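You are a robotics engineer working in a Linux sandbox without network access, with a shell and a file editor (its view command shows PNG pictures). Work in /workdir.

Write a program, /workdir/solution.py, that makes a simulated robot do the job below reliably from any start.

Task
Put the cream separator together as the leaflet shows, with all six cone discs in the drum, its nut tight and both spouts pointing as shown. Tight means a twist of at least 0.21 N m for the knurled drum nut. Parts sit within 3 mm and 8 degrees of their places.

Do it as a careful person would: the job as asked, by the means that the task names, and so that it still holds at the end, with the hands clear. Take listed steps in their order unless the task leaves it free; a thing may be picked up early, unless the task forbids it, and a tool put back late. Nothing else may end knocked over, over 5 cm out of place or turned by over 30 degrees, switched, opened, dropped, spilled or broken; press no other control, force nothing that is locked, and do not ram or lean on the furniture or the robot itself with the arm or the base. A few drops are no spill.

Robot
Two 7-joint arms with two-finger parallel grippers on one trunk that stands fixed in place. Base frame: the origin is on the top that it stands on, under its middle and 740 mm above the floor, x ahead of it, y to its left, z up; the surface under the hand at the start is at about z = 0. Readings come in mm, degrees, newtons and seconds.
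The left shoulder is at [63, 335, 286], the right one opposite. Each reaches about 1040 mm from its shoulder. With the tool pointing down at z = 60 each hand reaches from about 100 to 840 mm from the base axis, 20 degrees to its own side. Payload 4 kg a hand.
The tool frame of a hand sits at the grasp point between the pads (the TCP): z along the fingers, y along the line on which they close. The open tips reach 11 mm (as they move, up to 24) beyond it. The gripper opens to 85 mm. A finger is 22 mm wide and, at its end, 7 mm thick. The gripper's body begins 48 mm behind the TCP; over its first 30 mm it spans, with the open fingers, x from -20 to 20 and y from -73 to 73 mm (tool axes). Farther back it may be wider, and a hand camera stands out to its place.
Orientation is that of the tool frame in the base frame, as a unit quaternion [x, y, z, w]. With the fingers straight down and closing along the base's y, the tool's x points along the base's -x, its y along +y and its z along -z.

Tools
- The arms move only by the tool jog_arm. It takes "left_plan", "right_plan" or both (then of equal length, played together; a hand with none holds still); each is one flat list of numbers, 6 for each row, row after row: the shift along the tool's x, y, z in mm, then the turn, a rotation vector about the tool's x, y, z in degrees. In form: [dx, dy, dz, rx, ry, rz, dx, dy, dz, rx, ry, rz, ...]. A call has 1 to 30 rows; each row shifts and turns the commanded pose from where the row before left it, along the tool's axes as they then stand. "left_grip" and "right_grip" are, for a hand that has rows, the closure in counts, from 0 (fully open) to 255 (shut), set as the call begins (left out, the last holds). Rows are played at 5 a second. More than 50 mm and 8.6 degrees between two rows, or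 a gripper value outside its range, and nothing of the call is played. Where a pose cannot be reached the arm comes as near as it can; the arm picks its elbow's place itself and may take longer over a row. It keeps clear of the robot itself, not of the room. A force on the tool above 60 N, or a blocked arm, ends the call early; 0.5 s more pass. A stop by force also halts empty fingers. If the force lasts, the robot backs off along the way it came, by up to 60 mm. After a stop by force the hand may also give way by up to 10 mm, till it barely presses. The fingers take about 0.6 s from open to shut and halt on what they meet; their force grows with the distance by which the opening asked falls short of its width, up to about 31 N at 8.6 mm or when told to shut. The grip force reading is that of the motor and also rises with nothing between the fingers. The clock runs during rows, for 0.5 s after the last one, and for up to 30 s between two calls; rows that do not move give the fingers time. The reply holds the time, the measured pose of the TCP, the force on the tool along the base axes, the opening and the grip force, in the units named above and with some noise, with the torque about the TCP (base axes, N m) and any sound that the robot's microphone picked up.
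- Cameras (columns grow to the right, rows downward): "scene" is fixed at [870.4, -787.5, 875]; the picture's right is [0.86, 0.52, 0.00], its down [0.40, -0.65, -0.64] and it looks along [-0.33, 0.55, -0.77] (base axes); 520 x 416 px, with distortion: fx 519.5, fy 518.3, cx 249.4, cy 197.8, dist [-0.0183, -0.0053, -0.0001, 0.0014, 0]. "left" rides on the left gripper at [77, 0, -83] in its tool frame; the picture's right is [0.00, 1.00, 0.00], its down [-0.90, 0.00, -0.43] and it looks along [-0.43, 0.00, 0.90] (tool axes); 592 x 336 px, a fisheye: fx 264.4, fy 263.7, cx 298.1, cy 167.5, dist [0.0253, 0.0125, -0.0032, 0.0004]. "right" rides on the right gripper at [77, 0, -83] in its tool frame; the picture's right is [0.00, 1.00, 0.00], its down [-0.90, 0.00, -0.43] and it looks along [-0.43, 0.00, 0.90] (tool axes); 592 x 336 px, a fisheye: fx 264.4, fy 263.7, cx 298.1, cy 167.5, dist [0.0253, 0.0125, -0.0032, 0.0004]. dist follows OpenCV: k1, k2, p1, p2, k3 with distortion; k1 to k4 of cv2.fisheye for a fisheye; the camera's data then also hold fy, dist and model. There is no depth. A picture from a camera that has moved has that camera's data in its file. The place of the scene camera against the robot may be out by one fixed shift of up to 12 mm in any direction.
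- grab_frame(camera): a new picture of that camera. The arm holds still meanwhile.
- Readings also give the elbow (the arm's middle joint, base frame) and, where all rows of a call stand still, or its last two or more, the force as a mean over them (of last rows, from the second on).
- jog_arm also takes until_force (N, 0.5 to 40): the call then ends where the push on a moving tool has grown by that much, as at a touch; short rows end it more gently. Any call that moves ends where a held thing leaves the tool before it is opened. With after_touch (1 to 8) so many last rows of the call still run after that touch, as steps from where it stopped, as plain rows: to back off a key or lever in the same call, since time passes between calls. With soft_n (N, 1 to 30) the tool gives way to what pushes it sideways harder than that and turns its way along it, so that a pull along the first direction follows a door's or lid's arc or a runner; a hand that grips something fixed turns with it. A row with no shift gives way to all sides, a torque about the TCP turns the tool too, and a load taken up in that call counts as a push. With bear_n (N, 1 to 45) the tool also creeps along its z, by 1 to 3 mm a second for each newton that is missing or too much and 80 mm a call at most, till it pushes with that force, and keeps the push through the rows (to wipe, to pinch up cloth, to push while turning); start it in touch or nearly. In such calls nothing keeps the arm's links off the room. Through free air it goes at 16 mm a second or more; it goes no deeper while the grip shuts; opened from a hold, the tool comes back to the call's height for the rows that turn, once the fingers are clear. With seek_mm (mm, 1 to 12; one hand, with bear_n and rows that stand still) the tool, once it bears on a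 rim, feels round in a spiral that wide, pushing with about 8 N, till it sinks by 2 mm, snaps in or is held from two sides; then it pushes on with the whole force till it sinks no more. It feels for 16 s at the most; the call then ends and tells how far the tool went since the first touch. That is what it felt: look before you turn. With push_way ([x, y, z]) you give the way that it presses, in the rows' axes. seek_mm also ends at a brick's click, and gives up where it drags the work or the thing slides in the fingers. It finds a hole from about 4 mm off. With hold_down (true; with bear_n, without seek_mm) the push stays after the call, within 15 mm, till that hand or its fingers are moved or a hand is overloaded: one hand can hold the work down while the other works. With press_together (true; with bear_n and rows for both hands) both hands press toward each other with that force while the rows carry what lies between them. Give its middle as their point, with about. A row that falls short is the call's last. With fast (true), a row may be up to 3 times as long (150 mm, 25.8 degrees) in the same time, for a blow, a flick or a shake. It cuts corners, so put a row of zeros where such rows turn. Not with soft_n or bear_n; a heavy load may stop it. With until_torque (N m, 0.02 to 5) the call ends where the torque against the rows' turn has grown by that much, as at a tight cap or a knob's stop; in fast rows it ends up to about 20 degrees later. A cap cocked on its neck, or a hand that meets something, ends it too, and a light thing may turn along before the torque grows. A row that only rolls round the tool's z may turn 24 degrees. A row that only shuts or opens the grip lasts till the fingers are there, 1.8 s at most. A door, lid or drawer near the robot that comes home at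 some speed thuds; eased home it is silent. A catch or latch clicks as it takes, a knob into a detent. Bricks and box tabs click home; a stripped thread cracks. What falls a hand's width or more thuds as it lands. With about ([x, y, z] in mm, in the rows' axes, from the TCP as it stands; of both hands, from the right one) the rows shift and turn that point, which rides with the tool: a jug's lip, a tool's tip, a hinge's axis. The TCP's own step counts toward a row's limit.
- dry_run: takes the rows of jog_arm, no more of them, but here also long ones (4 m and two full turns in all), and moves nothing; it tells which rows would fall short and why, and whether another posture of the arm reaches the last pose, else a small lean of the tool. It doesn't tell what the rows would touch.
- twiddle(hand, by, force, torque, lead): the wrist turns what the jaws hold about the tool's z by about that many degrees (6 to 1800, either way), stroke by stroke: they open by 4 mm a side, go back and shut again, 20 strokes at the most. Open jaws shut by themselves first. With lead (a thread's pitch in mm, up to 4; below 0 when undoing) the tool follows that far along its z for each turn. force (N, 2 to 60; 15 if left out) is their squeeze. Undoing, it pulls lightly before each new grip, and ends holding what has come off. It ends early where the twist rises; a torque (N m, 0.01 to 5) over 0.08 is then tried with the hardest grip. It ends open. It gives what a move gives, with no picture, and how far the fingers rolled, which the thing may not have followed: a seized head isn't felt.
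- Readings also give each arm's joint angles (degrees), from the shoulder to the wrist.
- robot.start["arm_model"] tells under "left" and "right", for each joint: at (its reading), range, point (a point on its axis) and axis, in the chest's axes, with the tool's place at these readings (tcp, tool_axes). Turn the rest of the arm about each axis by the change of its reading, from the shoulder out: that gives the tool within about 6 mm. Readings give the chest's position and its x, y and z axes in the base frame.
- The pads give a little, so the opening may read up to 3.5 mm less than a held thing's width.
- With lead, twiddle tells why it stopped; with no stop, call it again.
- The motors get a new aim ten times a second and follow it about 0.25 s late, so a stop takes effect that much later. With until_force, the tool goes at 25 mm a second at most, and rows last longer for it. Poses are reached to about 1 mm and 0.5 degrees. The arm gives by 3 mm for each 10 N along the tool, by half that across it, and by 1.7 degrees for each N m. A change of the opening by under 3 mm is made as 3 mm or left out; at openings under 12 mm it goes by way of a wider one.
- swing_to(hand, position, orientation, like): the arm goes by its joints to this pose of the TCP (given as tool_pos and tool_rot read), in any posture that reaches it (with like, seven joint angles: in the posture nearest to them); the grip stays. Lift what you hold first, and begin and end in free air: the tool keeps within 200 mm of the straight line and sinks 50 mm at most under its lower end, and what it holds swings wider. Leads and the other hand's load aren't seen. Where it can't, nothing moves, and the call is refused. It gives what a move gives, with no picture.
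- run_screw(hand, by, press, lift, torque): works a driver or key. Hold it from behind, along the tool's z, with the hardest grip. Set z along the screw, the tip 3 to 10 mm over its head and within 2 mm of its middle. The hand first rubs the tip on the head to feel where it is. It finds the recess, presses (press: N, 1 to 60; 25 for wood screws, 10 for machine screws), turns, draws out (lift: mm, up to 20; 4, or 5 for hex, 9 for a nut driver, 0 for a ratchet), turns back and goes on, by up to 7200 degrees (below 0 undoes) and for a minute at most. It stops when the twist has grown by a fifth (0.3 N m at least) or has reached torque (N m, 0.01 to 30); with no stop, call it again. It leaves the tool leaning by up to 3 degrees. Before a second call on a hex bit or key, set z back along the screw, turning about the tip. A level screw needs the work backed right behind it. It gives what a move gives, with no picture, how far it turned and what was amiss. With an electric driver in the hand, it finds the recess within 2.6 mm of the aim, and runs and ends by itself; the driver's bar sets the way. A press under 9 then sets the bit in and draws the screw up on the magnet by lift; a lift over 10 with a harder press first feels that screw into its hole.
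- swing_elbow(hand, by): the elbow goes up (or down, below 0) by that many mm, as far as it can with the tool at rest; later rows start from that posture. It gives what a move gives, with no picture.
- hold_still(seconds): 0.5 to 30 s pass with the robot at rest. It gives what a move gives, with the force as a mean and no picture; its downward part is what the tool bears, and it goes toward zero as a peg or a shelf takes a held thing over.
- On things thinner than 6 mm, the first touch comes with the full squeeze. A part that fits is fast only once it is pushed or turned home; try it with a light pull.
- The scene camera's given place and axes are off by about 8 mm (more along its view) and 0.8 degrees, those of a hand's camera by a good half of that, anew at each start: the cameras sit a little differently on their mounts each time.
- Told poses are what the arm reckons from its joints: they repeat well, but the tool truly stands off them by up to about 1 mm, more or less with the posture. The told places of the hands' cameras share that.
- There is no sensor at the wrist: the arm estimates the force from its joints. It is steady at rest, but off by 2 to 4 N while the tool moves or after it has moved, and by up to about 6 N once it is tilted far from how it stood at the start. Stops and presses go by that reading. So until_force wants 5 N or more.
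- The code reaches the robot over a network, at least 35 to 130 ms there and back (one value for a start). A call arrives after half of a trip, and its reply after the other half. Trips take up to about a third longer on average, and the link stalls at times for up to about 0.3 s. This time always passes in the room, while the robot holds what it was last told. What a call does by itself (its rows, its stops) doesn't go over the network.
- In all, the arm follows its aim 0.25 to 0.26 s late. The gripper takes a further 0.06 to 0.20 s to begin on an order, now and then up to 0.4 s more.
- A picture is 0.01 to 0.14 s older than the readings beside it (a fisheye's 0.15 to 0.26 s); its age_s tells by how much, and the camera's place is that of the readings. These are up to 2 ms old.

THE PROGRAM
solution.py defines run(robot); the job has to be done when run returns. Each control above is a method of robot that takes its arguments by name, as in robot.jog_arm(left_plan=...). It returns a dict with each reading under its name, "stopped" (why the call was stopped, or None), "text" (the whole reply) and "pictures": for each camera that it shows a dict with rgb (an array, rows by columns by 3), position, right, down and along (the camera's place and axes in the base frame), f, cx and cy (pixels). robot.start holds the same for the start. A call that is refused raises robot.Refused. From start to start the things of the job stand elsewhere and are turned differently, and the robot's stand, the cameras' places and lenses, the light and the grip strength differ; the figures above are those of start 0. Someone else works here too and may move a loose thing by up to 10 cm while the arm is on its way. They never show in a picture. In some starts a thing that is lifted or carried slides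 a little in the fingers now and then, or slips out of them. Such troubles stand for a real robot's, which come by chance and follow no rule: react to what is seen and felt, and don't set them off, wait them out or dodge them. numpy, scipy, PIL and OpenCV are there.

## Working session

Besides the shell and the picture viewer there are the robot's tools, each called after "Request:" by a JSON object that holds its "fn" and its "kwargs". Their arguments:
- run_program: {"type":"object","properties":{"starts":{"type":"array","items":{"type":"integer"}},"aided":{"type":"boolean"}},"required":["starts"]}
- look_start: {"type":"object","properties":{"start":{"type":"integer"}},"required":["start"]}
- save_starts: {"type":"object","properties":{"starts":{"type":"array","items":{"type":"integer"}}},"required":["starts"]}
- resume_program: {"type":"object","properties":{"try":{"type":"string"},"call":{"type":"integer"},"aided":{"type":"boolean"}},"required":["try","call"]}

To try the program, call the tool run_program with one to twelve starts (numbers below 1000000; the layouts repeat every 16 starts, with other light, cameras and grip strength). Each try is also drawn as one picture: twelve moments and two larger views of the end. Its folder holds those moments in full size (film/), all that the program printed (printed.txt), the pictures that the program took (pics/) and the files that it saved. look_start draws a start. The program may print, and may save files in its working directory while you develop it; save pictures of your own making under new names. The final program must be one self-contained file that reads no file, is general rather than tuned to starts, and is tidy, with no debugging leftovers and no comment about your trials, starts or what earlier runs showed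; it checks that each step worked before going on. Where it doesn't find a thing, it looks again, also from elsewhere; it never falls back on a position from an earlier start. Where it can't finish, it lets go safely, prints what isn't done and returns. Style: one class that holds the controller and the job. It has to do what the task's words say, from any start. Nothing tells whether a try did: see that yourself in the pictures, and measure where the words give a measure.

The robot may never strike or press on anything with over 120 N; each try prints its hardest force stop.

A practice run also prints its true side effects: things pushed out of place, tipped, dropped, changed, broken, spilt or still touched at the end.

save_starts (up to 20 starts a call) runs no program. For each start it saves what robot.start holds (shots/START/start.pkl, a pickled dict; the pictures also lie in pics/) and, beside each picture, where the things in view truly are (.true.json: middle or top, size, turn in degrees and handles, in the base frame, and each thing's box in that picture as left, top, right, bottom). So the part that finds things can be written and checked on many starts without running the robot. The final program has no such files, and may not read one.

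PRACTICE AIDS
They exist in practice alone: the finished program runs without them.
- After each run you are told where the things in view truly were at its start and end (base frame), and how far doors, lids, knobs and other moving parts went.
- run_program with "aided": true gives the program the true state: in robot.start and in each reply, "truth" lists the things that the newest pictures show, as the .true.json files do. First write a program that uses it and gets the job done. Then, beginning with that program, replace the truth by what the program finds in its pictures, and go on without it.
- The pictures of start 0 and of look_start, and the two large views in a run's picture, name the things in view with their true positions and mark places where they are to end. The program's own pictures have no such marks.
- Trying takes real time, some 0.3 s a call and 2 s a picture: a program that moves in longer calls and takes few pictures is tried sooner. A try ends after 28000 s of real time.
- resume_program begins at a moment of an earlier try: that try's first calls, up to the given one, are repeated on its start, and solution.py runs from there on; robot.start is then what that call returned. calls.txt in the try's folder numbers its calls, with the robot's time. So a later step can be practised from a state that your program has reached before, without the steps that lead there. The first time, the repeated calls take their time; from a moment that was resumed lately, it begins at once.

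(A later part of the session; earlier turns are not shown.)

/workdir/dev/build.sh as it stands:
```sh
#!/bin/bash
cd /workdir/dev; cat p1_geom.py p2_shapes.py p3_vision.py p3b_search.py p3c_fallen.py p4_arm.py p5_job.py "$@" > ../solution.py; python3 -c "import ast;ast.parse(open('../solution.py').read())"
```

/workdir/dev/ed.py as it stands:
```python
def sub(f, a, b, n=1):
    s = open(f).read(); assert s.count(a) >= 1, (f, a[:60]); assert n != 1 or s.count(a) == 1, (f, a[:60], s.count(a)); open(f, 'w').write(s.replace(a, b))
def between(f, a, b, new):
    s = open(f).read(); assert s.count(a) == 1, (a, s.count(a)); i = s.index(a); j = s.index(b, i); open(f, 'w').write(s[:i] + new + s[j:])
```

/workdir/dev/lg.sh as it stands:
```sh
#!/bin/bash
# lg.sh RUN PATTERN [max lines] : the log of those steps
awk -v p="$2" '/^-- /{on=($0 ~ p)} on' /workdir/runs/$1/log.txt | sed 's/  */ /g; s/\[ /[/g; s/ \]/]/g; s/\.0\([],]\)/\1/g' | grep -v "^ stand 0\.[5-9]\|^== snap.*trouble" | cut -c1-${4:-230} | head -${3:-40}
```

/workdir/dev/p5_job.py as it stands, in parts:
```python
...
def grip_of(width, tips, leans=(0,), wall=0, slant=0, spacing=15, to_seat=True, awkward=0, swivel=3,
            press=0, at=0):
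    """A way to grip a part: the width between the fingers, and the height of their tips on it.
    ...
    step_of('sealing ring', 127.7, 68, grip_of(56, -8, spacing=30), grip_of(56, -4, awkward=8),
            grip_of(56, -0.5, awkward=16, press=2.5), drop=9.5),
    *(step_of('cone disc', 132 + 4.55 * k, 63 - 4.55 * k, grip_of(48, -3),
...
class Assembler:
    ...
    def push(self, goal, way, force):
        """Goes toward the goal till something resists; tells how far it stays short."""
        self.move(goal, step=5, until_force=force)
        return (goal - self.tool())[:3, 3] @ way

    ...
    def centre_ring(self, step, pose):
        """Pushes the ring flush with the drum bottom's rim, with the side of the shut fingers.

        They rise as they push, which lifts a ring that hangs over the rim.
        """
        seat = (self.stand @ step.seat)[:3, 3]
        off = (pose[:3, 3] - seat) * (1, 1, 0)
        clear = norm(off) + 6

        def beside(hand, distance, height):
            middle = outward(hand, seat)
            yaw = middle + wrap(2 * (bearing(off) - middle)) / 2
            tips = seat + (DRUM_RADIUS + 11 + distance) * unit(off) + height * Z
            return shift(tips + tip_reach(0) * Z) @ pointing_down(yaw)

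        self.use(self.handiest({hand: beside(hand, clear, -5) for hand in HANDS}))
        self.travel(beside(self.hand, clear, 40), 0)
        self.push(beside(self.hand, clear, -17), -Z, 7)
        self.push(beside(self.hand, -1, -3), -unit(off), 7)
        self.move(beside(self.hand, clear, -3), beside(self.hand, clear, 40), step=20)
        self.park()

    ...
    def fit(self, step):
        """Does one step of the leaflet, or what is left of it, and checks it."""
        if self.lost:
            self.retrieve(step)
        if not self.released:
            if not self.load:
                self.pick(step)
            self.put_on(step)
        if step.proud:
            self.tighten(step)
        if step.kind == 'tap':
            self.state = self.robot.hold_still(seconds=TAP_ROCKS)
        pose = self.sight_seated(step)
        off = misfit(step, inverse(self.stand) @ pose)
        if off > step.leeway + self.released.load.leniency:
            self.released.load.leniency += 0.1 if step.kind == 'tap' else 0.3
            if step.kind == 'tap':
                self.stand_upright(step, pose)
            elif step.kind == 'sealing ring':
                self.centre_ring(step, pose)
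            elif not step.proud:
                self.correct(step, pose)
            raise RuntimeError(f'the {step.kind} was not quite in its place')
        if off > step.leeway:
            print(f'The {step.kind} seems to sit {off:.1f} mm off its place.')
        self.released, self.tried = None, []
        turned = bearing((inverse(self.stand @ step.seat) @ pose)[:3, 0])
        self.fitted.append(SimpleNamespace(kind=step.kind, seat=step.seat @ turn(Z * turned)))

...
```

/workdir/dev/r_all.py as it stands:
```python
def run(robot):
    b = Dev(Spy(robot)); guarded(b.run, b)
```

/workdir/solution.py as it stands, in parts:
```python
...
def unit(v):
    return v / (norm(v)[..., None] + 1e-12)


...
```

```bash
cd /workdir/dev; export OMP_NUM_THREADS=1 OPENBLAS_NUM_THREADS=1; for r in ../runs/056_* ../runs/054_start15[02345]; do awk '/^-- /{on=($0 ~ "cone disc")} on && /shut/{printf "%s ", $2}' $r/log.txt; echo -n "| "; done; echo
python3 - <<'E'
from ed import sub
sub('p5_job.py', "grip_of(56, -0.5, awkward=16, press=2.5), drop=9.5),", "grip_of(56, -0.5, awkward=16, press=2.5), drop=9.5, leeway=1.9),")
sub('p5_job.py', "leniency += 0.1 if step.kind == 'tap' else 0.3", "leniency += 0.1 if step.kind in ('sealing ring', 'tap') else 0.3")
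sub('p5_job.py', "self.push(beside(self.hand, -1, -3), -unit(off), 7)", "self.push(beside(self.hand, -2, -3), -unit(off), 7)")
E
./build.sh; awk 'length>100' ../solution.py; ./build.sh x_debug.py r_all.py; timeout 500 python3 mock.py 6 | tail -5
```

```text
44.0 | 47.6 | 47.7 | 45.5 | 46.0 | 47.7 | 47.6 | 46.0 | 47.6 45.6 46.0 47.6 45.6 46.0 | 47.7 47.7 45.9 47.7 47.7 45.9 | 47.6 47.6 45.5 47.6 47.6 45.5 | 45.9 47.7 47.7 45.6 47.7 47.7 | 45.5 47.5 46.0 45.5 47.5 47.5 | 
2 fitted; finished ; t 174.59999999999997 ['sealing ring does not show in its place.', 'sealing ring is nowhere to be seen.']
```

```bash
cd /workdir/dev; export OMP_NUM_THREADS=1 OPENBLAS_NUM_THREADS=1; cat mock.py
```

```text
"""kinematic stand-in: catches crashes only"""
import sys, os, pickle, glob, numpy as np
from scipy.spatial.transform import Rotation
G={}; exec(compile(open('/workdir/solution.py').read(),'solution.py','exec'),G)
S=int(sys.argv[1]); stand,things=pickle.load(open(f'/workdir/dev/world{S}.pkl','rb'))
class Mock:
    Refused=type('Refused',(Exception,),{})
    def __init__(s,d):
        s.s=pickle.load(open('/workdir/shots/4/start.pkl','rb')); s.pic={h:pickle.load(open(f'{d}/{h[0]}_over0.pkl','rb'))['pic'] for h in('left','right')}
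        s.s.update(stopped=None,text=''); s.start=dict(s.s); s.rows=0
    def pose(s,h):
        p=G['shift'](s.s[h+'_tool_pos']); p[:3,:3]=Rotation.from_quat(s.s[h+'_tool_rot']).as_matrix(); return p
    def jog_arm(s,**k):
        for h in('left','right'):
            if h+'_plan' in k:
                p=s.pose(h); R=np.reshape(k[h+'_plan'],(-1,6)); assert len(R)<=30
                for r in R:
                    assert np.linalg.norm(r[:3])<=50 and (np.linalg.norm(r[3:])<=8.6 or np.linalg.norm(r[3:5])<1e-6 and abs(r[5])<=24),r
                    p=p@G['motion'](r)
                    if G['slack'](h,p)<-2: print('SLACK',h,round(G['slack'](h,p)),p[:3,3].round())
                s.s[h+'_elbow']=G['elbow_for'](h,p)[0]; s.s[h+'_tool_pos']=list(p[:3,3]); s.s[h+'_tool_rot']=Rotation.from_matrix(p[:3,:3]).as_quat(); s.s['time']+=.2*len(R)+.6
                if h+'_grip' in k: s.s[h+'_opening']=85.3-.3345*k[h+'_grip'] if k[h+'_grip']<255 else W[0]; s.s[h+'_finger_force']=.5
        return dict(s.s,stopped=None)
    def grab_frame(s,camera):
        P=dict(s.pic[camera]); c=s.pose(camera)@G['MOUNT']; P.update(position=c[:3,3],right=c[:3,0],down=c[:3,1],along=c[:3,2],rgb=np.full_like(P['rgb'],128))
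        return dict(s.s,pictures={camera:P})
    def swing_elbow(s, **k): return s.jog_arm(**{k["hand"] + "_plan": [0] * 6})
    def swing_to(s,hand,position,orientation,**k): s.s[hand+'_tool_pos']=position; s.s[hand+'_tool_rot']=orientation; s.s[hand+'_elbow']=[0,0,900]; return dict(s.s)
    def twiddle(s,**k): return dict(s.s,stopped='rose to the torque',**{'fingers rolled':3})
    def __getattr__(s,n): return lambda **k: dict(s.s)
W=[0]; _plan=G['Assembler'].plan
def plan(s,st,th):
    p=_plan(s,st,th)
    if p and not s.load: W[0]=p.grip.width
    return p
G['Assembler'].plan=plan; G['aimed']=lambda v,k,p,o:(p,.6)
B=[]; A=G['Assembler']; init=A.__init__
A.__init__=lambda s,r:(init(s,r),B.append(s))[0]
G['mount_from_pads']=lambda v:G['MOUNT']; G['slide']=lambda v,sh,p,o,*a,**k:-np.linalg.norm(o,axis=1)
G['nudged']=lambda v,sh,p,*a,**k:G['raised'](p,8) if len(a[1])==7*7*19 else p
G['refine']=lambda v,sh,p,*a,**k:(p,.6); G['calibrate']=lambda v,st,m:(m,st)
G['candidates']=lambda l,sh,*a,**k:[stand if sh is G['SHAPES']['stand'] else [t.pose for t in things if G['SHAPES'][t.kind] is sh or t.kind=='rack' and sh is G['SHAPES']['full rack']][0]]
G['other_attitudes']=lambda v,k,g,o:[g]
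os.makedirs('/tmp/mock',exist_ok=True); os.chdir('/tmp/mock'); G['run'](Mock('/workdir/runs/006_start4'))
```

Request:
{"fn": "run_program", "kwargs": {"starts": [151,171,172,173,174,175,176,177,178,179,180,181]}}

```text
start 151: the program ran to its end; ended at 695 s after 378 calls; force stops 0; side effects: none; picture: runs/057_start151/film.png
truly, at the start (base frame, mm): separator stand middle [520.0, -75.0, 62.0], turned 104.0 degrees; crank middle [442.0, 171.0, 21.0], turned 88.0 degrees; drum bottom middle [570.0, -479.0, 42.0], turned 50.0 degrees; sealing ring middle [507.0, -311.0, 24.0], turned 87.0 degrees; cone disc middle [662.0, -405.0, 29.0], turned 87.0 degrees; cone disc middle [667.0, -320.0, 29.0], turned 87.0 degrees; cone disc middle [672.0, -236.0, 29.0], turned 87.0 degrees; cone disc middle [582.0, -401.0, 29.0], turned 87.0 degrees; cone disc middle [587.0, -316.0, 29.0], turned 87.0 degrees; cone disc middle [592.0, -231.0, 29.0], turned 87.0 degrees; drum hood middle [356.0, 37.0, 25.0], turned 137.0 degrees; skim milk spout middle [652.0, 191.0, 44.0], turned 38.0 degrees; cream spout middle [547.0, 201.0, 31.0], turned 138.0 degrees; float chamber middle [654.0, 438.0, 27.0], turned 12.0 degrees; float middle [397.0, -291.0, 24.0], turned -55.0 degrees; milk tank middle [478.0, 402.0, 53.0], turned 86.0 degrees
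truly, at the end (base frame, mm): separator stand middle [520.0, -76.0, 62.0], turned 104.0 degrees; crank middle [503.0, -5.0, 47.0], turned 104.0 degrees; skim milk spout middle [546.0, -95.0, 134.0], turned 105.0 degrees; cream spout middle [539.0, -69.0, 183.0], turned 104.0 degrees; float chamber middle [523.0, -87.0, 219.0], turned -44.0 degrees; milk tank middle [522.0, -86.0, 277.0], turned 11.0 degrees; tap rod middle [523.0, -86.0, 293.0], turned 104.0 degrees; separator leaflet middle [246.0, -366.0, 133.0], turned 88.0 degrees; left separator board middle [547.0, -313.0, 22.0], turned 87.0 degrees; right separator board middle [547.0, 258.0, 5.0], turned 88.0 degrees
17 fitted; finished ; t 695.3 []

start 171: the program ran to its end; ended at 652 s after 357 calls; force stops 0; side effects: none; picture: runs/057_start171/film.png
truly, at the start (base frame, mm): separator stand middle [520.0, -75.0, 62.0], turned 90.0 degrees; crank middle [453.0, 138.0, 21.0], turned 93.0 degrees; drum bottom middle [545.0, -500.0, 42.0], turned 56.0 degrees; sealing ring middle [505.0, -320.0, 24.0], turned 90.0 degrees; cone disc middle [665.0, -405.0, 29.0], turned 90.0 degrees; cone disc middle [665.0, -320.0, 29.0], turned 90.0 degrees; cone disc middle [665.0, -235.0, 29.0], turned 90.0 degrees; cone disc middle [585.0, -405.0, 29.0], turned 90.0 degrees; cone disc middle [585.0, -320.0, 29.0], turned 90.0 degrees; cone disc middle [585.0, -235.0, 29.0], turned 90.0 degrees; drum hood middle [505.0, -235.0, 35.0], turned 90.0 degrees; skim milk spout middle [696.0, -83.0, 34.0], turned -133.0 degrees; cream spout middle [556.0, 177.0, 31.0], turned 143.0 degrees; float chamber middle [712.0, 273.0, 31.0], turned -62.0 degrees; float middle [429.0, -481.0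, 14.0], turned 57.0 degrees; milk tank middle [509.0, 418.0, 48.0], turned 122.0 degrees
truly, at the end (base frame, mm): separator stand middle [520.0, -75.0, 62.0], turned 90.0 degrees; crank middle [520.0, -2.0, 47.0], turned 90.0 degrees; skim milk spout middle [539.0, -99.0, 134.0], turned 89.0 degrees; cream spout middle [539.0, -71.0, 183.0], turned 90.0 degrees; float chamber middle [520.0, -85.0, 219.0], turned -106.0 degrees; milk tank middle [521.0, -86.0, 277.0], turned 54.0 degrees; tap rod middle [522.0, -85.0, 293.0], turned 104.0 degrees; separator leaflet middle [263.0, -387.0, 133.0], turned 88.0 degrees; left separator board middle [545.0, -320.0, 22.0], turned 90.0 degrees; right separator board middle [551.0, 233.0, 5.0], turned 93.0 degrees
17 fitted; finished ; t 652.3 []

start 172: the program ran to its end; ended at 658 s after 353 calls; force stops 0; side effects: none; picture: runs/057_start172/film.png
truly, at the start (base frame, mm): separator stand middle [529.0, 26.0, 62.0], turned 86.0 degrees; crank middle [430.0, 251.0, 21.0], turned 90.0 degrees; drum bottom middle [574.0, -398.0, 42.0], turned -52.0 degrees; sealing ring middle [505.0, -220.0, 24.0], turned 90.0 degrees; cone disc middle [665.0, -305.0, 29.0], turned 90.0 degrees; cone disc middle [665.0, -220.0, 29.0], turned 90.0 degrees; cone disc middle [665.0, -135.0, 29.0], turned 90.0 degrees; cone disc middle [585.0, -305.0, 29.0], turned 90.0 degrees; cone disc middle [585.0, -220.0, 29.0], turned 90.0 degrees; cone disc middle [585.0, -135.0, 29.0], turned 90.0 degrees; drum hood middle [364.0, 94.0, 25.0], turned 24.0 degrees; skim milk spout middle [639.0, 279.0, 44.0], turned 40.0 degrees; cream spout middle [534.0, 285.0, 31.0], turned 140.0 degrees; float chamber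 middle [680.0, 491.0, 28.0], turned -143.0 degrees; float middle [455.0, -382.0, 14.0], turned 14.0 degrees; milk tank middle [477.0, 480.0, 53.0], turned 8.0 degrees
truly, at the end (base frame, mm): separator stand middle [529.0, 26.0, 62.0], turned 86.0 degrees; crank middle [535.0, 98.0, 47.0], turned 86.0 degrees; skim milk spout middle [547.0, 0.0, 134.0], turned 86.0 degrees; cream spout middle [548.0, 27.0, 183.0], turned 86.0 degrees; float chamber middle [529.0, 16.0, 219.0], turned 151.0 degrees; milk tank middle [529.0, 15.0, 277.0], turned -60.0 degrees; tap rod middle [529.0, 15.0, 293.0], turned 116.0 degrees; right separator board middle [532.0, 342.0, 5.0], turned 90.0 degrees; separator leaflet middle [245.0, -240.0, 133.0], turned 98.0 degrees; left separator board middle [545.0, -220.0, 22.0], turned 90.0 degrees
17 fitted; finished ; t 657.8 []

start 173: the program ran to its end; ended at 738 s after 369 calls; force stops 0; side effects: none; picture: runs/057_start173/film.png
truly, at the start (base frame, mm): separator stand middle [520.0, -175.0, 62.0], turned 90.0 degrees; crank middle [434.0, 34.0, 21.0], turned 92.0 degrees; drum bottom middle [512.0, -603.0, 42.0], turned -6.0 degrees; sealing ring middle [503.0, -447.0, 24.0], turned 96.0 degrees; cone disc middle [671.0, -515.0, 29.0], turned 96.0 degrees; cone disc middle [662.0, -430.0, 29.0], turned 96.0 degrees; cone disc middle [654.0, -346.0, 29.0], turned 96.0 degrees; cone disc middle [592.0, -523.0, 29.0], turned 96.0 degrees; cone disc middle [583.0, -439.0, 29.0], turned 96.0 degrees; cone disc middle [574.0, -354.0, 29.0], turned 96.0 degrees; drum hood middle [686.0, -139.0, 25.0], turned -30.0 degrees; skim milk spout middle [642.0, 68.0, 44.0], turned 42.0 degrees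; cream spout middle [537.0, 71.0, 31.0], turned 142.0 degrees; float chamber middle [683.0, 230.0, 31.0], turned 77.0 degrees; float middle [649.0, -255.0, 14.0], turned -116.0 degrees; milk tank middle [383.0, 280.0, 49.0], turned -129.0 degrees
truly, at the end (base frame, mm): separator stand middle [520.0, -175.0, 62.0], turned 90.0 degrees; crank middle [520.0, -102.0, 47.0], turned 90.0 degrees; skim milk spout middle [538.0, -200.0, 134.0], turned 89.0 degrees; cream spout middle [538.0, -174.0, 183.0], turned 89.0 degrees; float chamber middle [520.0, -187.0, 219.0], turned -4.0 degrees; float middle [519.0, -186.0, 224.0], turned -114.0 degrees; milk tank middle [520.0, -187.0, 277.0], turned -111.0 degrees; tap rod middle [521.0, -186.0, 293.0], turned 124.0 degrees; left separator board middle [543.0, -443.0, 22.0], turned 96.0 degrees; separator leaflet middle [241.0, -479.0, 133.0], turned 91.0 degrees; right separator board middle [533.0, 127.0, 5.0], turned 92.0 degrees
17 fitted; finished ; t 738.4 ['skim milk spout needed another grip.']

start 174: the program ran to its end; ended at 686 s after 367 calls; force stops 0; side effects: none; picture: runs/057_start174/film.png
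truly, at the start (base frame, mm): separator stand middle [518.0, -127.0, 62.0], turned 96.0 degrees; crank middle [435.0, 108.0, 21.0], turned 83.0 degrees; drum bottom middle [626.0, -534.0, 42.0], turned -5.0 degrees; sealing ring middle [502.0, -350.0, 24.0], turned 89.0 degrees; cone disc middle [661.0, -437.0, 29.0], turned 89.0 degrees; cone disc middle [662.0, -352.0, 29.0], turned 89.0 degrees; cone disc middle [663.0, -267.0, 29.0], turned 89.0 degrees; cone disc middle [581.0, -436.0, 29.0], turned 89.0 degrees; cone disc middle [582.0, -351.0, 29.0], turned 89.0 degrees; cone disc middle [583.0, -266.0, 29.0], turned 89.0 degrees; drum hood middle [655.0, -55.0, 25.0], turned 144.0 degrees; skim milk spout middle [646.0, 112.0, 44.0], turned 33.0 degrees; cream spout middle [543.0, 130.0, 31.0], turned 133.0 degrees; float chamber middle [627.0, 319.0, 31.0], turned -99.0 degrees; float middle [437.0, -549.0, 14.0], turned -179.0 degrees; milk tank middle [447.0, 362.0, 51.0], turned -58.0 degrees
truly, at the end (base frame, mm): separator stand middle [518.0, -127.0, 62.0], turned 96.0 degrees; crank middle [511.0, -54.0, 47.0], turned 96.0 degrees; skim milk spout middle [539.0, -147.0, 134.0], turned 96.0 degrees; cream spout middle [537.0, -121.0, 183.0], turned 96.0 degrees; float chamber middle [519.0, -136.0, 219.0], turned -98.0 degrees; milk tank middle [519.0, -136.0, 277.0], turned -78.0 degrees; tap rod middle [520.0, -136.0, 293.0], turned 98.0 degrees; separator leaflet middle [244.0, -384.0, 133.0], turned 88.0 degrees; left separator board middle [542.0, -350.0, 22.0], turned 89.0 degrees; right separator board middle [547.0, 186.0, 5.0], turned 83.0 degrees
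17 fitted; finished ; t 686.1 ['skim milk spout needed another grip.']

start 175: the program ran to its end; ended at 689 s after 370 calls; force stops 0; side effects: none; picture: runs/057_start175/film.png
truly, at the start (base frame, mm): separator stand middle [530.0, -77.0, 62.0], turned 91.0 degrees; crank middle [442.0, 132.0, 21.0], turned 91.0 degrees; drum bottom middle [680.0, -448.0, 42.0], turned -178.0 degrees; sealing ring middle [509.0, -300.0, 24.0], turned 93.0 degrees; cone disc middle [673.0, -377.0, 29.0], turned 93.0 degrees; cone disc middle [669.0, -292.0, 29.0], turned 93.0 degrees; cone disc middle [665.0, -207.0, 29.0], turned 93.0 degrees; cone disc middle [593.0, -381.0, 29.0], turned 93.0 degrees; cone disc middle [589.0, -296.0, 29.0], turned 93.0 degrees; cone disc middle [585.0, -211.0, 29.0], turned 93.0 degrees; drum hood middle [505.0, -215.0, 35.0], turned 93.0 degrees; skim milk spout middle [650.0, 165.0, 44.0], turned 41.0 degrees; cream spout middle [545.0, 168.0, 31.0], turned 141.0 degrees; float chamber middle [650.0, 352.0, 31.0], turned 23.0 degrees; float middle [357.0, 18.0, 14.0], turned -101.0 degrees; milk tank middle [487.0, 412.0, 48.0], turned -103.0 degrees
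truly, at the end (base frame, mm): separator stand middle [530.0, -77.0, 62.0], turned 91.0 degrees; crank middle [530.0, -4.0, 47.0], turned 91.0 degrees; skim milk spout middle [551.0, -101.0, 134.0], turned 91.0 degrees; cream spout middle [550.0, -74.0, 183.0], turned 91.0 degrees; float chamber middle [532.0, -88.0, 219.0], turned -19.0 degrees; milk tank middle [533.0, -89.0, 277.0], turned -175.0 degrees; tap rod middle [533.0, -88.0, 293.0], turned 103.0 degrees; separator leaflet middle [256.0, -348.0, 133.0], turned 87.0 degrees; left separator board middle [549.0, -298.0, 22.0], turned 93.0 degrees; right separator board middle [541.0, 225.0, 5.0], turned 91.0 degrees
17 fitted; finished ; t 689.1 []

start 176: the program ran to its end; ended at 682 s after 361 calls; force stops 0; side effects: none; picture: runs/057_start176/film.png
truly, at the start (base frame, mm): separator stand middle [526.0, -179.0, 62.0], turned 91.0 degrees; crank middle [452.0, 44.0, 21.0], turned 87.0 degrees; drum bottom middle [411.0, -549.0, 42.0], turned 146.0 degrees; sealing ring middle [500.0, -405.0, 24.0], turned 91.0 degrees; cone disc middle [661.0, -488.0, 29.0], turned 91.0 degrees; cone disc middle [660.0, -403.0, 29.0], turned 91.0 degrees; cone disc middle [659.0, -318.0, 29.0], turned 91.0 degrees; cone disc middle [581.0, -489.0, 29.0], turned 91.0 degrees; cone disc middle [580.0, -404.0, 29.0], turned 91.0 degrees; cone disc middle [579.0, -319.0, 29.0], turned 91.0 degrees; drum hood middle [676.0, -172.0, 25.0], turned 36.0 degrees; skim milk spout middle [662.0, 62.0, 44.0], turned 37.0 degrees; cream spout middle [558.0, 73.0, 31.0], turned 137.0 degrees; float chamber middle [665.0, 268.0, 31.0], turned 156.0 degrees; float middle [494.0, -491.0,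 24.0], turned 74.0 degrees; milk tank middle [460.0, 302.0, 51.0], turned -130.0 degrees
truly, at the end (base frame, mm): separator stand middle [526.0, -179.0, 62.0], turned 91.0 degrees; crank middle [525.0, -106.0, 47.0], turned 91.0 degrees; skim milk spout middle [545.0, -203.0, 134.0], turned 90.0 degrees; cream spout middle [545.0, -175.0, 183.0], turned 91.0 degrees; float chamber middle [526.0, -189.0, 219.0], turned 77.0 degrees; milk tank middle [526.0, -189.0, 277.0], turned 123.0 degrees; tap rod middle [526.0, -189.0, 293.0], turned 107.0 degrees; left separator board middle [540.0, -405.0, 22.0], turned 91.0 degrees; separator leaflet middle [245.0, -414.0, 133.0], turned 93.0 degrees; right separator board middle [558.0, 130.0, 5.0], turned 87.0 degrees
17 fitted; finished ; t 681.6 ['skim milk spout needed another grip.']

start 177: the program ran to its end; ended at 656 s after 343 calls; force stops 0; side effects: none; picture: runs/057_start177/film.png
truly, at the start (base frame, mm): separator stand middle [550.0, -74.0, 62.0], turned 89.0 degrees; crank middle [422.0, 150.0, 21.0], turned 90.0 degrees; drum bottom middle [558.0, -480.0, 42.0], turned -127.0 degrees; sealing ring middle [523.0, -315.0, 24.0], turned 90.0 degrees; cone disc middle [683.0, -401.0, 29.0], turned 90.0 degrees; cone disc middle [683.0, -316.0, 29.0], turned 90.0 degrees; cone disc middle [684.0, -231.0, 29.0], turned 90.0 degrees; cone disc middle [603.0, -400.0, 29.0], turned 90.0 degrees; cone disc middle [603.0, -315.0, 29.0], turned 90.0 degrees; cone disc middle [604.0, -230.0, 29.0], turned 90.0 degrees; drum hood middle [696.0, -22.0, 25.0], turned 45.0 degrees; skim milk spout middle [631.0, 178.0, 44.0], turned 40.0 degrees; cream spout middle [526.0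, 184.0, 31.0], turned 140.0 degrees; float chamber middle [601.0, 351.0, 31.0], turned -105.0 degrees; float middle [415.0, -364.0, 24.0], turned -144.0 degrees; milk tank middle [367.0, 368.0, 50.0], turned 2.0 degrees
truly, at the end (base frame, mm): separator stand middle [551.0, -74.0, 62.0], turned 89.0 degrees; crank middle [552.0, -1.0, 47.0], turned 89.0 degrees; skim milk spout middle [569.0, -98.0, 134.0], turned 89.0 degrees; cream spout middle [570.0, -72.0, 183.0], turned 89.0 degrees; float chamber middle [550.0, -85.0, 219.0], turned -161.0 degrees; milk tank middle [551.0, -84.0, 277.0], turned -25.0 degrees; tap rod middle [551.0, -84.0, 293.0], turned 102.0 degrees; separator leaflet middle [238.0, -359.0, 133.0], turned 91.0 degrees; left separator board middle [563.0, -315.0, 22.0], turned 90.0 degrees; right separator board middle [524.0, 241.0, 5.0], turned 90.0 degrees
17 fitted; finished ; t 656.4 []

start 178: the program ran to its end; ended at 663 s after 361 calls; force stops 0; side effects: none; picture: runs/057_start178/film.png
truly, at the start (base frame, mm): separator stand middle [520.0, -175.0, 62.0], turned 90.0 degrees; crank middle [421.0, 56.0, 21.0], turned 80.0 degrees; drum bottom middle [496.0, -570.0, 44.0], turned -130.0 degrees; sealing ring middle [505.0, -420.0, 24.0], turned 90.0 degrees; cone disc middle [665.0, -505.0, 29.0], turned 90.0 degrees; cone disc middle [665.0, -420.0, 29.0], turned 90.0 degrees; cone disc middle [665.0, -335.0, 29.0], turned 90.0 degrees; cone disc middle [585.0, -505.0, 29.0], turned 90.0 degrees; cone disc middle [585.0, -420.0, 29.0], turned 90.0 degrees; cone disc middle [585.0, -335.0, 29.0], turned 90.0 degrees; drum hood middle [422.0, -446.0, 35.0], turned 23.0 degrees;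 skim milk spout middle [632.0, 48.0, 44.0], turned 30.0 degrees; cream spout middle [529.0, 72.0, 31.0], turned 130.0 degrees; float chamber middle [700.0, 283.0, 27.0], turned 91.0 degrees; float middle [588.0, -604.0, 14.0], turned 74.0 degrees; milk tank middle [483.0, 271.0, 53.0], turned 172.0 degrees
truly, at the end (base frame, mm): separator stand middle [520.0, -175.0, 62.0], turned 90.0 degrees; crank middle [521.0, -102.0, 47.0], turned 90.0 degrees; skim milk spout middle [539.0, -198.0, 134.0], turned 90.0 degrees; cream spout middle [540.0, -172.0, 183.0], turned 89.0 degrees; float chamber middle [520.0, -186.0, 219.0], turned 75.0 degrees; float middle [521.0, -185.0, 224.0], turned 122.0 degrees; milk tank middle [520.0, -185.0, 277.0], turned 173.0 degrees; tap rod middle [519.0, -185.0, 293.0], turned 108.0 degrees; separator leaflet middle [271.0, -413.0, 133.0], turned 89.0 degrees; left separator board middle [545.0, -420.0, 22.0], turned 90.0 degrees; right separator board middle [537.0, 128.0, 5.0], turned 80.0 degrees
17 fitted; finished ; t 662.7 []

start 179: the program ran to its end; ended at 683 s after 359 calls; force stops 0; side effects: none; picture: runs/057_start179/film.png
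truly, at the start (base frame, mm): separator stand middle [511.0, -180.0, 62.0], turned 89.0 degrees; crank middle [442.0, 52.0, 21.0], turned 101.0 degrees; drum bottom middle [668.0, -244.0, 42.0], turned -31.0 degrees; sealing ring middle [520.0, -403.0, 24.0], turned 88.0 degrees; cone disc middle [677.0, -494.0, 29.0], turned 88.0 degrees; cone disc middle [680.0, -409.0, 29.0], turned 88.0 degrees; cone disc middle [683.0, -324.0, 29.0], turned 88.0 degrees; cone disc middle [597.0, -491.0, 29.0], turned 88.0 degrees; cone disc middle [600.0, -406.0, 29.0], turned 88.0 degrees; cone disc middle [603.0, -321.0, 29.0], turned 88.0 degrees; drum hood middle [523.0, -318.0, 35.0], turned 88.0 degrees; skim milk spout middle [643.0, 118.0, 44.0], turned 51.0 degrees; cream spout middle [538.0, 104.0, 31.0], turned 151.0 degrees; float chamber middle [606.0, 360.0, 27.0], turned 111.0 degrees; float middle [523.0, -599.0, 14.0], turned 124.0 degrees; milk tank middle [430.0, 218.0, 53.0], turned 101.0 degrees
truly, at the end (base frame, mm): separator stand middle [511.0, -180.0, 62.0], turned 89.0 degrees; crank middle [512.0, -107.0, 47.0], turned 89.0 degrees; skim milk spout middle [529.0, -205.0, 134.0], turned 89.0 degrees; cream spout middle [529.0, -178.0, 183.0], turned 88.0 degrees; float chamber middle [510.0, -189.0, 219.0], turned 46.0 degrees; float middle [510.0, -189.0, 224.0], turned 172.0 degrees; milk tank middle [511.0, -190.0, 277.0], turned 70.0 degrees; tap rod middle [511.0, -191.0, 293.0], turned -147.0 degrees; left separator board middle [560.0, -404.0, 22.0], turned 88.0 degrees; separator leaflet middle [241.0, -424.0, 133.0], turned 91.0 degrees; right separator board middle [526.0, 160.0, 5.0], turned 101.0 degrees
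17 fitted; finished ; t 683.3 ['skim milk spout needed another grip.']

start 180: the program ran to its end; ended at 706 s after 390 calls; force stops 0; side effects: none; picture: runs/057_start180/film.png
truly, at the start (base frame, mm): separator stand middle [520.0, -75.0, 62.0], turned 90.0 degrees; crank middle [422.0, 150.0, 21.0], turned 88.0 degrees; drum bottom middle [471.0, -412.0, 52.0], turned 47.0 degrees; sealing ring middle [515.0, -321.0, 24.0], turned 90.0 degrees; cone disc middle [676.0, -405.0, 29.0], turned 90.0 degrees; cone disc middle [675.0, -320.0, 29.0], turned 90.0 degrees; cone disc middle [675.0, -235.0, 29.0], turned 90.0 degrees; cone disc middle [596.0, -406.0, 29.0], turned 90.0 degrees; cone disc middle [595.0, -321.0, 29.0], turned 90.0 degrees; cone disc middle [595.0, -236.0, 29.0], turned 90.0 degrees; drum hood middle [673.0, -74.0, 25.0], turned 31.0 degrees; skim milk spout middle [632.0, 171.0, 44.0], turned 38.0 degrees; cream spout middle [527.0, 180.0, 31.0], turned 138.0 degrees; float chamber middle [652.0, 369.0, 31.0], turned -144.0 degrees; float middle [410.0, -288.0, 24.0], turned 84.0 degrees; milk tank middle [446.0, 315.0, 53.0], turned 88.0 degrees
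truly, at the end (base frame, mm): separator stand middle [520.0, -75.0, 62.0], turned 90.0 degrees; skim milk spout middle [539.0, -98.0, 134.0], turned 90.0 degrees; cream spout middle [539.0, -71.0, 183.0], turned 90.0 degrees; float chamber middle [520.0, -83.0, 219.0], turned 172.0 degrees; milk tank middle [520.0, -83.0, 277.0], turned 45.0 degrees; tap rod middle [521.0, -84.0, 293.0], turned 105.0 degrees; separator leaflet middle [248.0, -360.0, 133.0], turned 87.0 degrees; left separator board middle [555.0, -321.0, 22.0], turned 90.0 degrees; right separator board middle [527.0, 237.0, 5.0], turned 88.0 degrees
17 fitted; finished ; t 705.9 []

start 181: the program ran to its end; ended at 753 s after 396 calls; force stops 0; side effects: none; picture: runs/057_start181/film.png
truly, at the start (base frame, mm): separator stand middle [509.0, -79.0, 62.0], turned 93.0 degrees; crank middle [431.0, 137.0, 21.0], turned 92.0 degrees; drum bottom middle [401.0, -429.0, 52.0], turned 8.0 degrees; sealing ring middle [505.0, -320.0, 24.0], turned 90.0 degrees; cone disc middle [665.0, -405.0, 29.0], turned 90.0 degrees; cone disc middle [665.0, -320.0, 29.0], turned 90.0 degrees; cone disc middle [665.0, -235.0, 29.0], turned 90.0 degrees; cone disc middle [585.0, -405.0, 29.0], turned 90.0 degrees; cone disc middle [585.0, -320.0, 29.0], turned 90.0 degrees; cone disc middle [585.0, -235.0, 29.0], turned 90.0 degrees; drum hood middle [690.0, -108.0, 25.0], turned 127.0 degrees; skim milk spout middle [638.0, 173.0, 44.0], turned 42.0 degrees; cream spout middle [533.0, 175.0, 31.0], turned 142.0 degrees; float chamber middle [632.0, 433.0, 26.0], turned 9.0 degrees; float middle [498.0, -436.0, 24.0], turned 54.0 degrees; milk tank middle [491.0, 398.0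, 51.0], turned 5.0 degrees
truly, at the end (base frame, mm): separator stand middle [510.0, -79.0, 62.0], turned 93.0 degrees; crank middle [506.0, -6.0, 47.0], turned 93.0 degrees; skim milk spout middle [530.0, -102.0, 134.0], turned 93.0 degrees; cream spout middle [529.0, -75.0, 183.0], turned 93.0 degrees; float chamber middle [510.0, -90.0, 219.0], turned -47.0 degrees; milk tank middle [510.0, -89.0, 277.0], turned -57.0 degrees; tap rod middle [512.0, -91.0, 293.0], turned 104.0 degrees; separator leaflet middle [240.0, -353.0, 133.0], turned 89.0 degrees; left separator board middle [545.0, -320.0, 22.0], turned 90.0 degrees; right separator board middle [529.0, 232.0, 5.0], turned 92.0 degrees
17 fitted; finished ; t 752.8 ['tap was not quite in its place.']
```

```bash
cd /workdir/dev; ls ../runs/057_start180 | grep -v "^p0\|^snap"; ls ../runs/057_start180/film; cat ../runs/057_start180/printed.txt; for s in 175 180; do echo "== $s"; grep "cal " ../runs/057_start$s/log.txt | cut -c1-150; ./lg.sh 057_start$s "spout|chamber|tank|tap" 90 170 | grep -v "^ fit\|^ moved\|^ picked\|^ trouble\|^ shut\|^==" ; done
```

```text
calls.txt
film
film.png
log.txt
pics
printed.txt
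solution.py
00_0s.png
01_25s.png
02_58s.png
03_119s.png
04_155s.png
05_192s.png
06_230s.png
07_288s.png
08_357s.png
09_456s.png
10_588s.png
11_706s.png
17 fitted; finished ; t 705.9 []
== 175
  cal right 0.67 offset [ 0.   -0.   -0.09] [-2.59 -0.53 12.64] [-0.4   0.   -0.04] [530.3 -87.5   0. ] z[-0.  0.] yaw 90.9 []
  cal left 0.54 offset [-0.83  0.7  -0.74] [-2.19  3.3  10.  ] [-0.19  0.1   0.07] [530.3 -87.5   0. ] z[-0.  0.] yaw 91.1 []
-- 11 skim milk spout
 plan left merit 52.1 wide 85 grip 79.4/62.5 lean 0 [647.4 188. 85.] z[-0. -0.] yaw -13.5
 push short -1.5 off [-0.5 -0.1 -1.5] F [-0.6, -0.2, 1] n 274
 held 0.56 d [-0.5 0.3 -0.4] [-0.1 -0.3 -0.2] open 77.6 p0279_l_skim_milk_spout [] [531.9 -87.8 211.3]
 push short 1.8 off [1.1 0.3 1.8] F [-1.8, 3.3, 4.4] n 281
 check 0.95 [1. 0.5 0.4] z[0.2 0.] yaw 0.1 misfit 1.3 p0284_l_skim_milk_spout []
-- 12 cream spout
 plan left merit 53.2 wide 27 grip 8.9/29 lean 0 [535.2 106.6 63.2] z[0. 0.] yaw -12.2
 push short 0.2 off [1.3 0.9 0.2] F [-2.1, 0.4, 2] n 288
 held 0.60 d [-1.4 0.2 -0.7] [0.7 -0.6 -0.9] open 9.2 p0293_l_cream_spout [] [529.3 -87. 209.3]
 held 0.62 d [0.2 -0. 0.] [0.1 0.3 -0.1] open 9.2 p0296_l_cream_spout [] [532. -87.8 202.2]
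 stand 0.46 d [0.1 -0.1 -0.] yaw 91.3 []
 push short 1.9 off [-0.2 -0.1 1.9] F [-0.4, -0.5, 2.7] n 299
 check 0.52 [0.3 -0.3 0.3] z[0.3 0.] yaw -0.2 misfit 0.6 p0302_l_cream_spout []
-- 13 float chamber
 plan left merit 53.4 wide 27 grip 8.9/24 lean 0 [650.2 313.1 58.3] z[-0. -0.] yaw 0.0
 push short 0.4 off [-0.2 -0. 0.4] F [-0.3, 0.3, 1.1] n 306
 held 0.51 d [-0.2 -1. -1.2] [1.5 -0.2 -0.] open 8.8 p0310_l_float_chamber [] [532.1 -86.5 220.9]
 held 0.51 d [-0. -0.2 0.] [0.3 0. -0.] open 9.2 p0313_l_float_chamber [] [531.9 -86.6 210.9]
 push short 1.4 off [0. 0. 1.4] F [-0.5, 1.1, 3] n 316
 check 0.60 [0.1 0. 0.3] z[-0.2 -0.2] yaw -0.0 misfit 0.3 p0319_l_float_chamber []
-- 15 milk tank
 plan left merit 52.5 wide 24 grip 5.5/60 lean 6 [486.5 346.1 98.5] z[0.1 -1.7] yaw -0.1
 push short -0.2 off [0.3 -0.4 -0.1] F [-3.2, 0.9, -0.9] n 339
 held 0.63 d [-1.2 -2. -2.] [1.8 -0.5 -0.1] open 2.8 p0343_l_milk_tank [] [532.1 -88. 255.6]
 held 0.65 d [0.3 0.2 -0.2] [0.4 0.3 -0.] open 2.8 p0345_l_milk_tank [] [533.1 -87.9 247.]
 push short 1.3 off [-0.3 -0.3 1.3] F [0.5, -2.2, 1.4] n 348
 check 0.76 [-0. -0.6 -0.5] z[-0.1 0.1] yaw 0.0 misfit 0.8 p0351_l_milk_tank []
-- 16 tap
 plan right merit 47.4 wide 40 grip 21.6/77 lean 8 [424. -219.8 112.3] z[7.6 2.4] yaw 17.7
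 push short -0.5 off [0.5 0.3 -0.5] F [-0.3, -0.2, 1] n 356
 held 0.45 d [-0.1 -0.1 0.2] [0.4 -0. 0.] open 21.2 p0362_r_tap [] [532.2 -87.9 277.9]
 push short 1.4 off [0.2 -0.3 1.4] F [0.7, 1, 4.3] n 365
 check 0.54 [0. 0.1 -0.1] z[0. 1.] yaw -0.0 misfit 0.9 p0369_r_tap []
The separator is put together.
== 180
  cal right 0.61 offset [ 0.   -0.   -0.72] [-0.66 -0.34  1.58] [-0.48 -0.41 -0.21] [520.5 -86.1   0. ] z[ 0. -0.] yaw 89.8 []
  cal left 0.48 offset [ 0.56 -0.45 -0.14] [-3.4  -2.69  7.63] [-0.57  0.08 -0.01] [520.5 -86.1   0. ] z[ 0. -0.] yaw 89.8 []
-- 11 skim milk spout
 plan left merit 52.9 wide 85 grip 79.4/62.5 lean 0 [630.6 194.7 85.4] z[-0. 0.] yaw -16.4
 push short -0.4 off [-0.8 1. -0.4] F [0.5, -0.1, 2.2] n 295
 held 0.53 d [-0.2 -0. 0.1] [0.1 -0.5 0.1] open 77.5 p0300_l_skim_milk_spout [] [520.4 -85.7 210.]
 stand 0.44 d [-0.4 0.9 0.] yaw 90.0 []
 push short 1.8 off [1.2 0.1 1.8] F [-1.2, -2, 3.4] n 302
 check 0.85 [-0.6 0.8 -0.] z[-0.1 0.1] yaw 0.1 misfit 1.1 p0305_l_skim_milk_spout []
-- 12 cream spout
 plan left merit 53.3 wide 27 grip 8.9/29 lean 0 [512.9 120. 63.6] z[-0. -0.] yaw -17.5
 push short -0.3 off [0.6 0.7 -0.3] F [0, -1.6, -0.1] n 309
 held 0.57 d [-1.5 -0.5 -0.5] [0.7 -0.6 -1.4] open 9.2 p0314_l_cream_spout [] [520.8 -84.9 210.1]
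 stand 0.42 d [0.4 2.1 0.2] yaw 90.2 []
 held 0.58 d [0.3 -0. 0.] [0.1 0.2 0.1] open 9.2 p0317_l_cream_spout [] [520.7 -84.5 201.9]
 stand 0.41 d [-0. 0.1 -0.1] yaw 90.0 []
 push short 1.7 off [0.3 -0.2 1.7] F [-0.3, -0.8, 4.3] n 318
 stand 0.47 d [-0.4 0.1 0.] yaw 90.1 []
 check 0.46 [-0.2 -0.4 0.2] z[0.2 -0.1] yaw -0.0 misfit 0.5 p0321_l_cream_spout []
-- 13 float chamber
 plan left merit 53.5 wide 27 grip 8.9/24 lean 0 [651.8 329.5 58.5] z[-0. -0.] yaw 0.0
 push short 0.2 off [0.1 -0.8 0.2] F [0.1, -2.9, 0.4] n 325
 held 0.46 d [0.8 -0.5 -0.7] [1.1 -0.7 0.2] open 8.5 p0331_l_float_chamber [] [520.6 -83.2 219.9]
 stand 0.48 d [0.2 0.4 -0.1] yaw 90.0 []
 held 0.47 d [0.2 -0.1 0.] [0.3 0.2 0.] open 8.5 p0333_l_float_chamber [] [521.2 -83. 210.8]
 push short 1.8 off [-0.2 -0. 1.8] F [0.7, -1, 3.5] n 336
 check 0.53 [0.6 0.1 0.3] z[-0.2 -0.2] yaw -0.0 misfit 0.6 p0339_l_float_chamber []
-- 15 milk tank
 plan left merit 52.5 wide 24 grip 5.5/60 lean 6 [426.6 244.6 94.3] z[1.6 6.1] yaw -15.0
 push short -0.8 off [0.6 -1.4 -0.8] F [0, -1.1, 2.1] n 361
 held 0.65 d [0.5 -2.4 -1.3] [2.6 -0.3 -0.] open 2.7 p0367_l_milk_tank [] [521.1 -82.3 255.2]
 held 0.67 d [-0. 0.1 -0.1] [-0.1 -0. 0.] open 2.7 p0370_l_milk_tank [] [520.8 -83.5 246.3]
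 stand 0.45 d [-0. -0. -0.] yaw 89.8 []
 push short 1.1 off [-0.9 0.1 1.1] F [-1.4, -2.6, 1.4] n 371
 stand 0.47 d [-0.1 0.7 0.] yaw 89.8 []
 check 0.74 [0.3 0.5 -0.1] z[-0.4 0.] yaw 0.0 misfit 0.5 p0374_l_milk_tank []
-- 16 tap
 plan right merit 47.4 wide 40 grip 21.6/77 lean 8 [433.5 -236.2 111.9] z[7.7 2.1] yaw 15.4
 push short -0.0 off [-0.3 -0.1 -0.] F [0.4, -0.8, 1.2] n 379
 held 0.53 d [-0.3 0.2 0.2] [-0.1 -0. -0.] open 21.1 p0383_r_tap [] [519.4 -83. 278.2]
 push short 1.2 off [0.4 0.5 1.2] F [-0.3, 0.3, 4.2] n 385
 check 0.55 [-0.5 -0.4 -0.2] z[-1.8 -0.6] yaw -0.0 misfit 2.2 p0389_r_tap []
The separator is put together.
```

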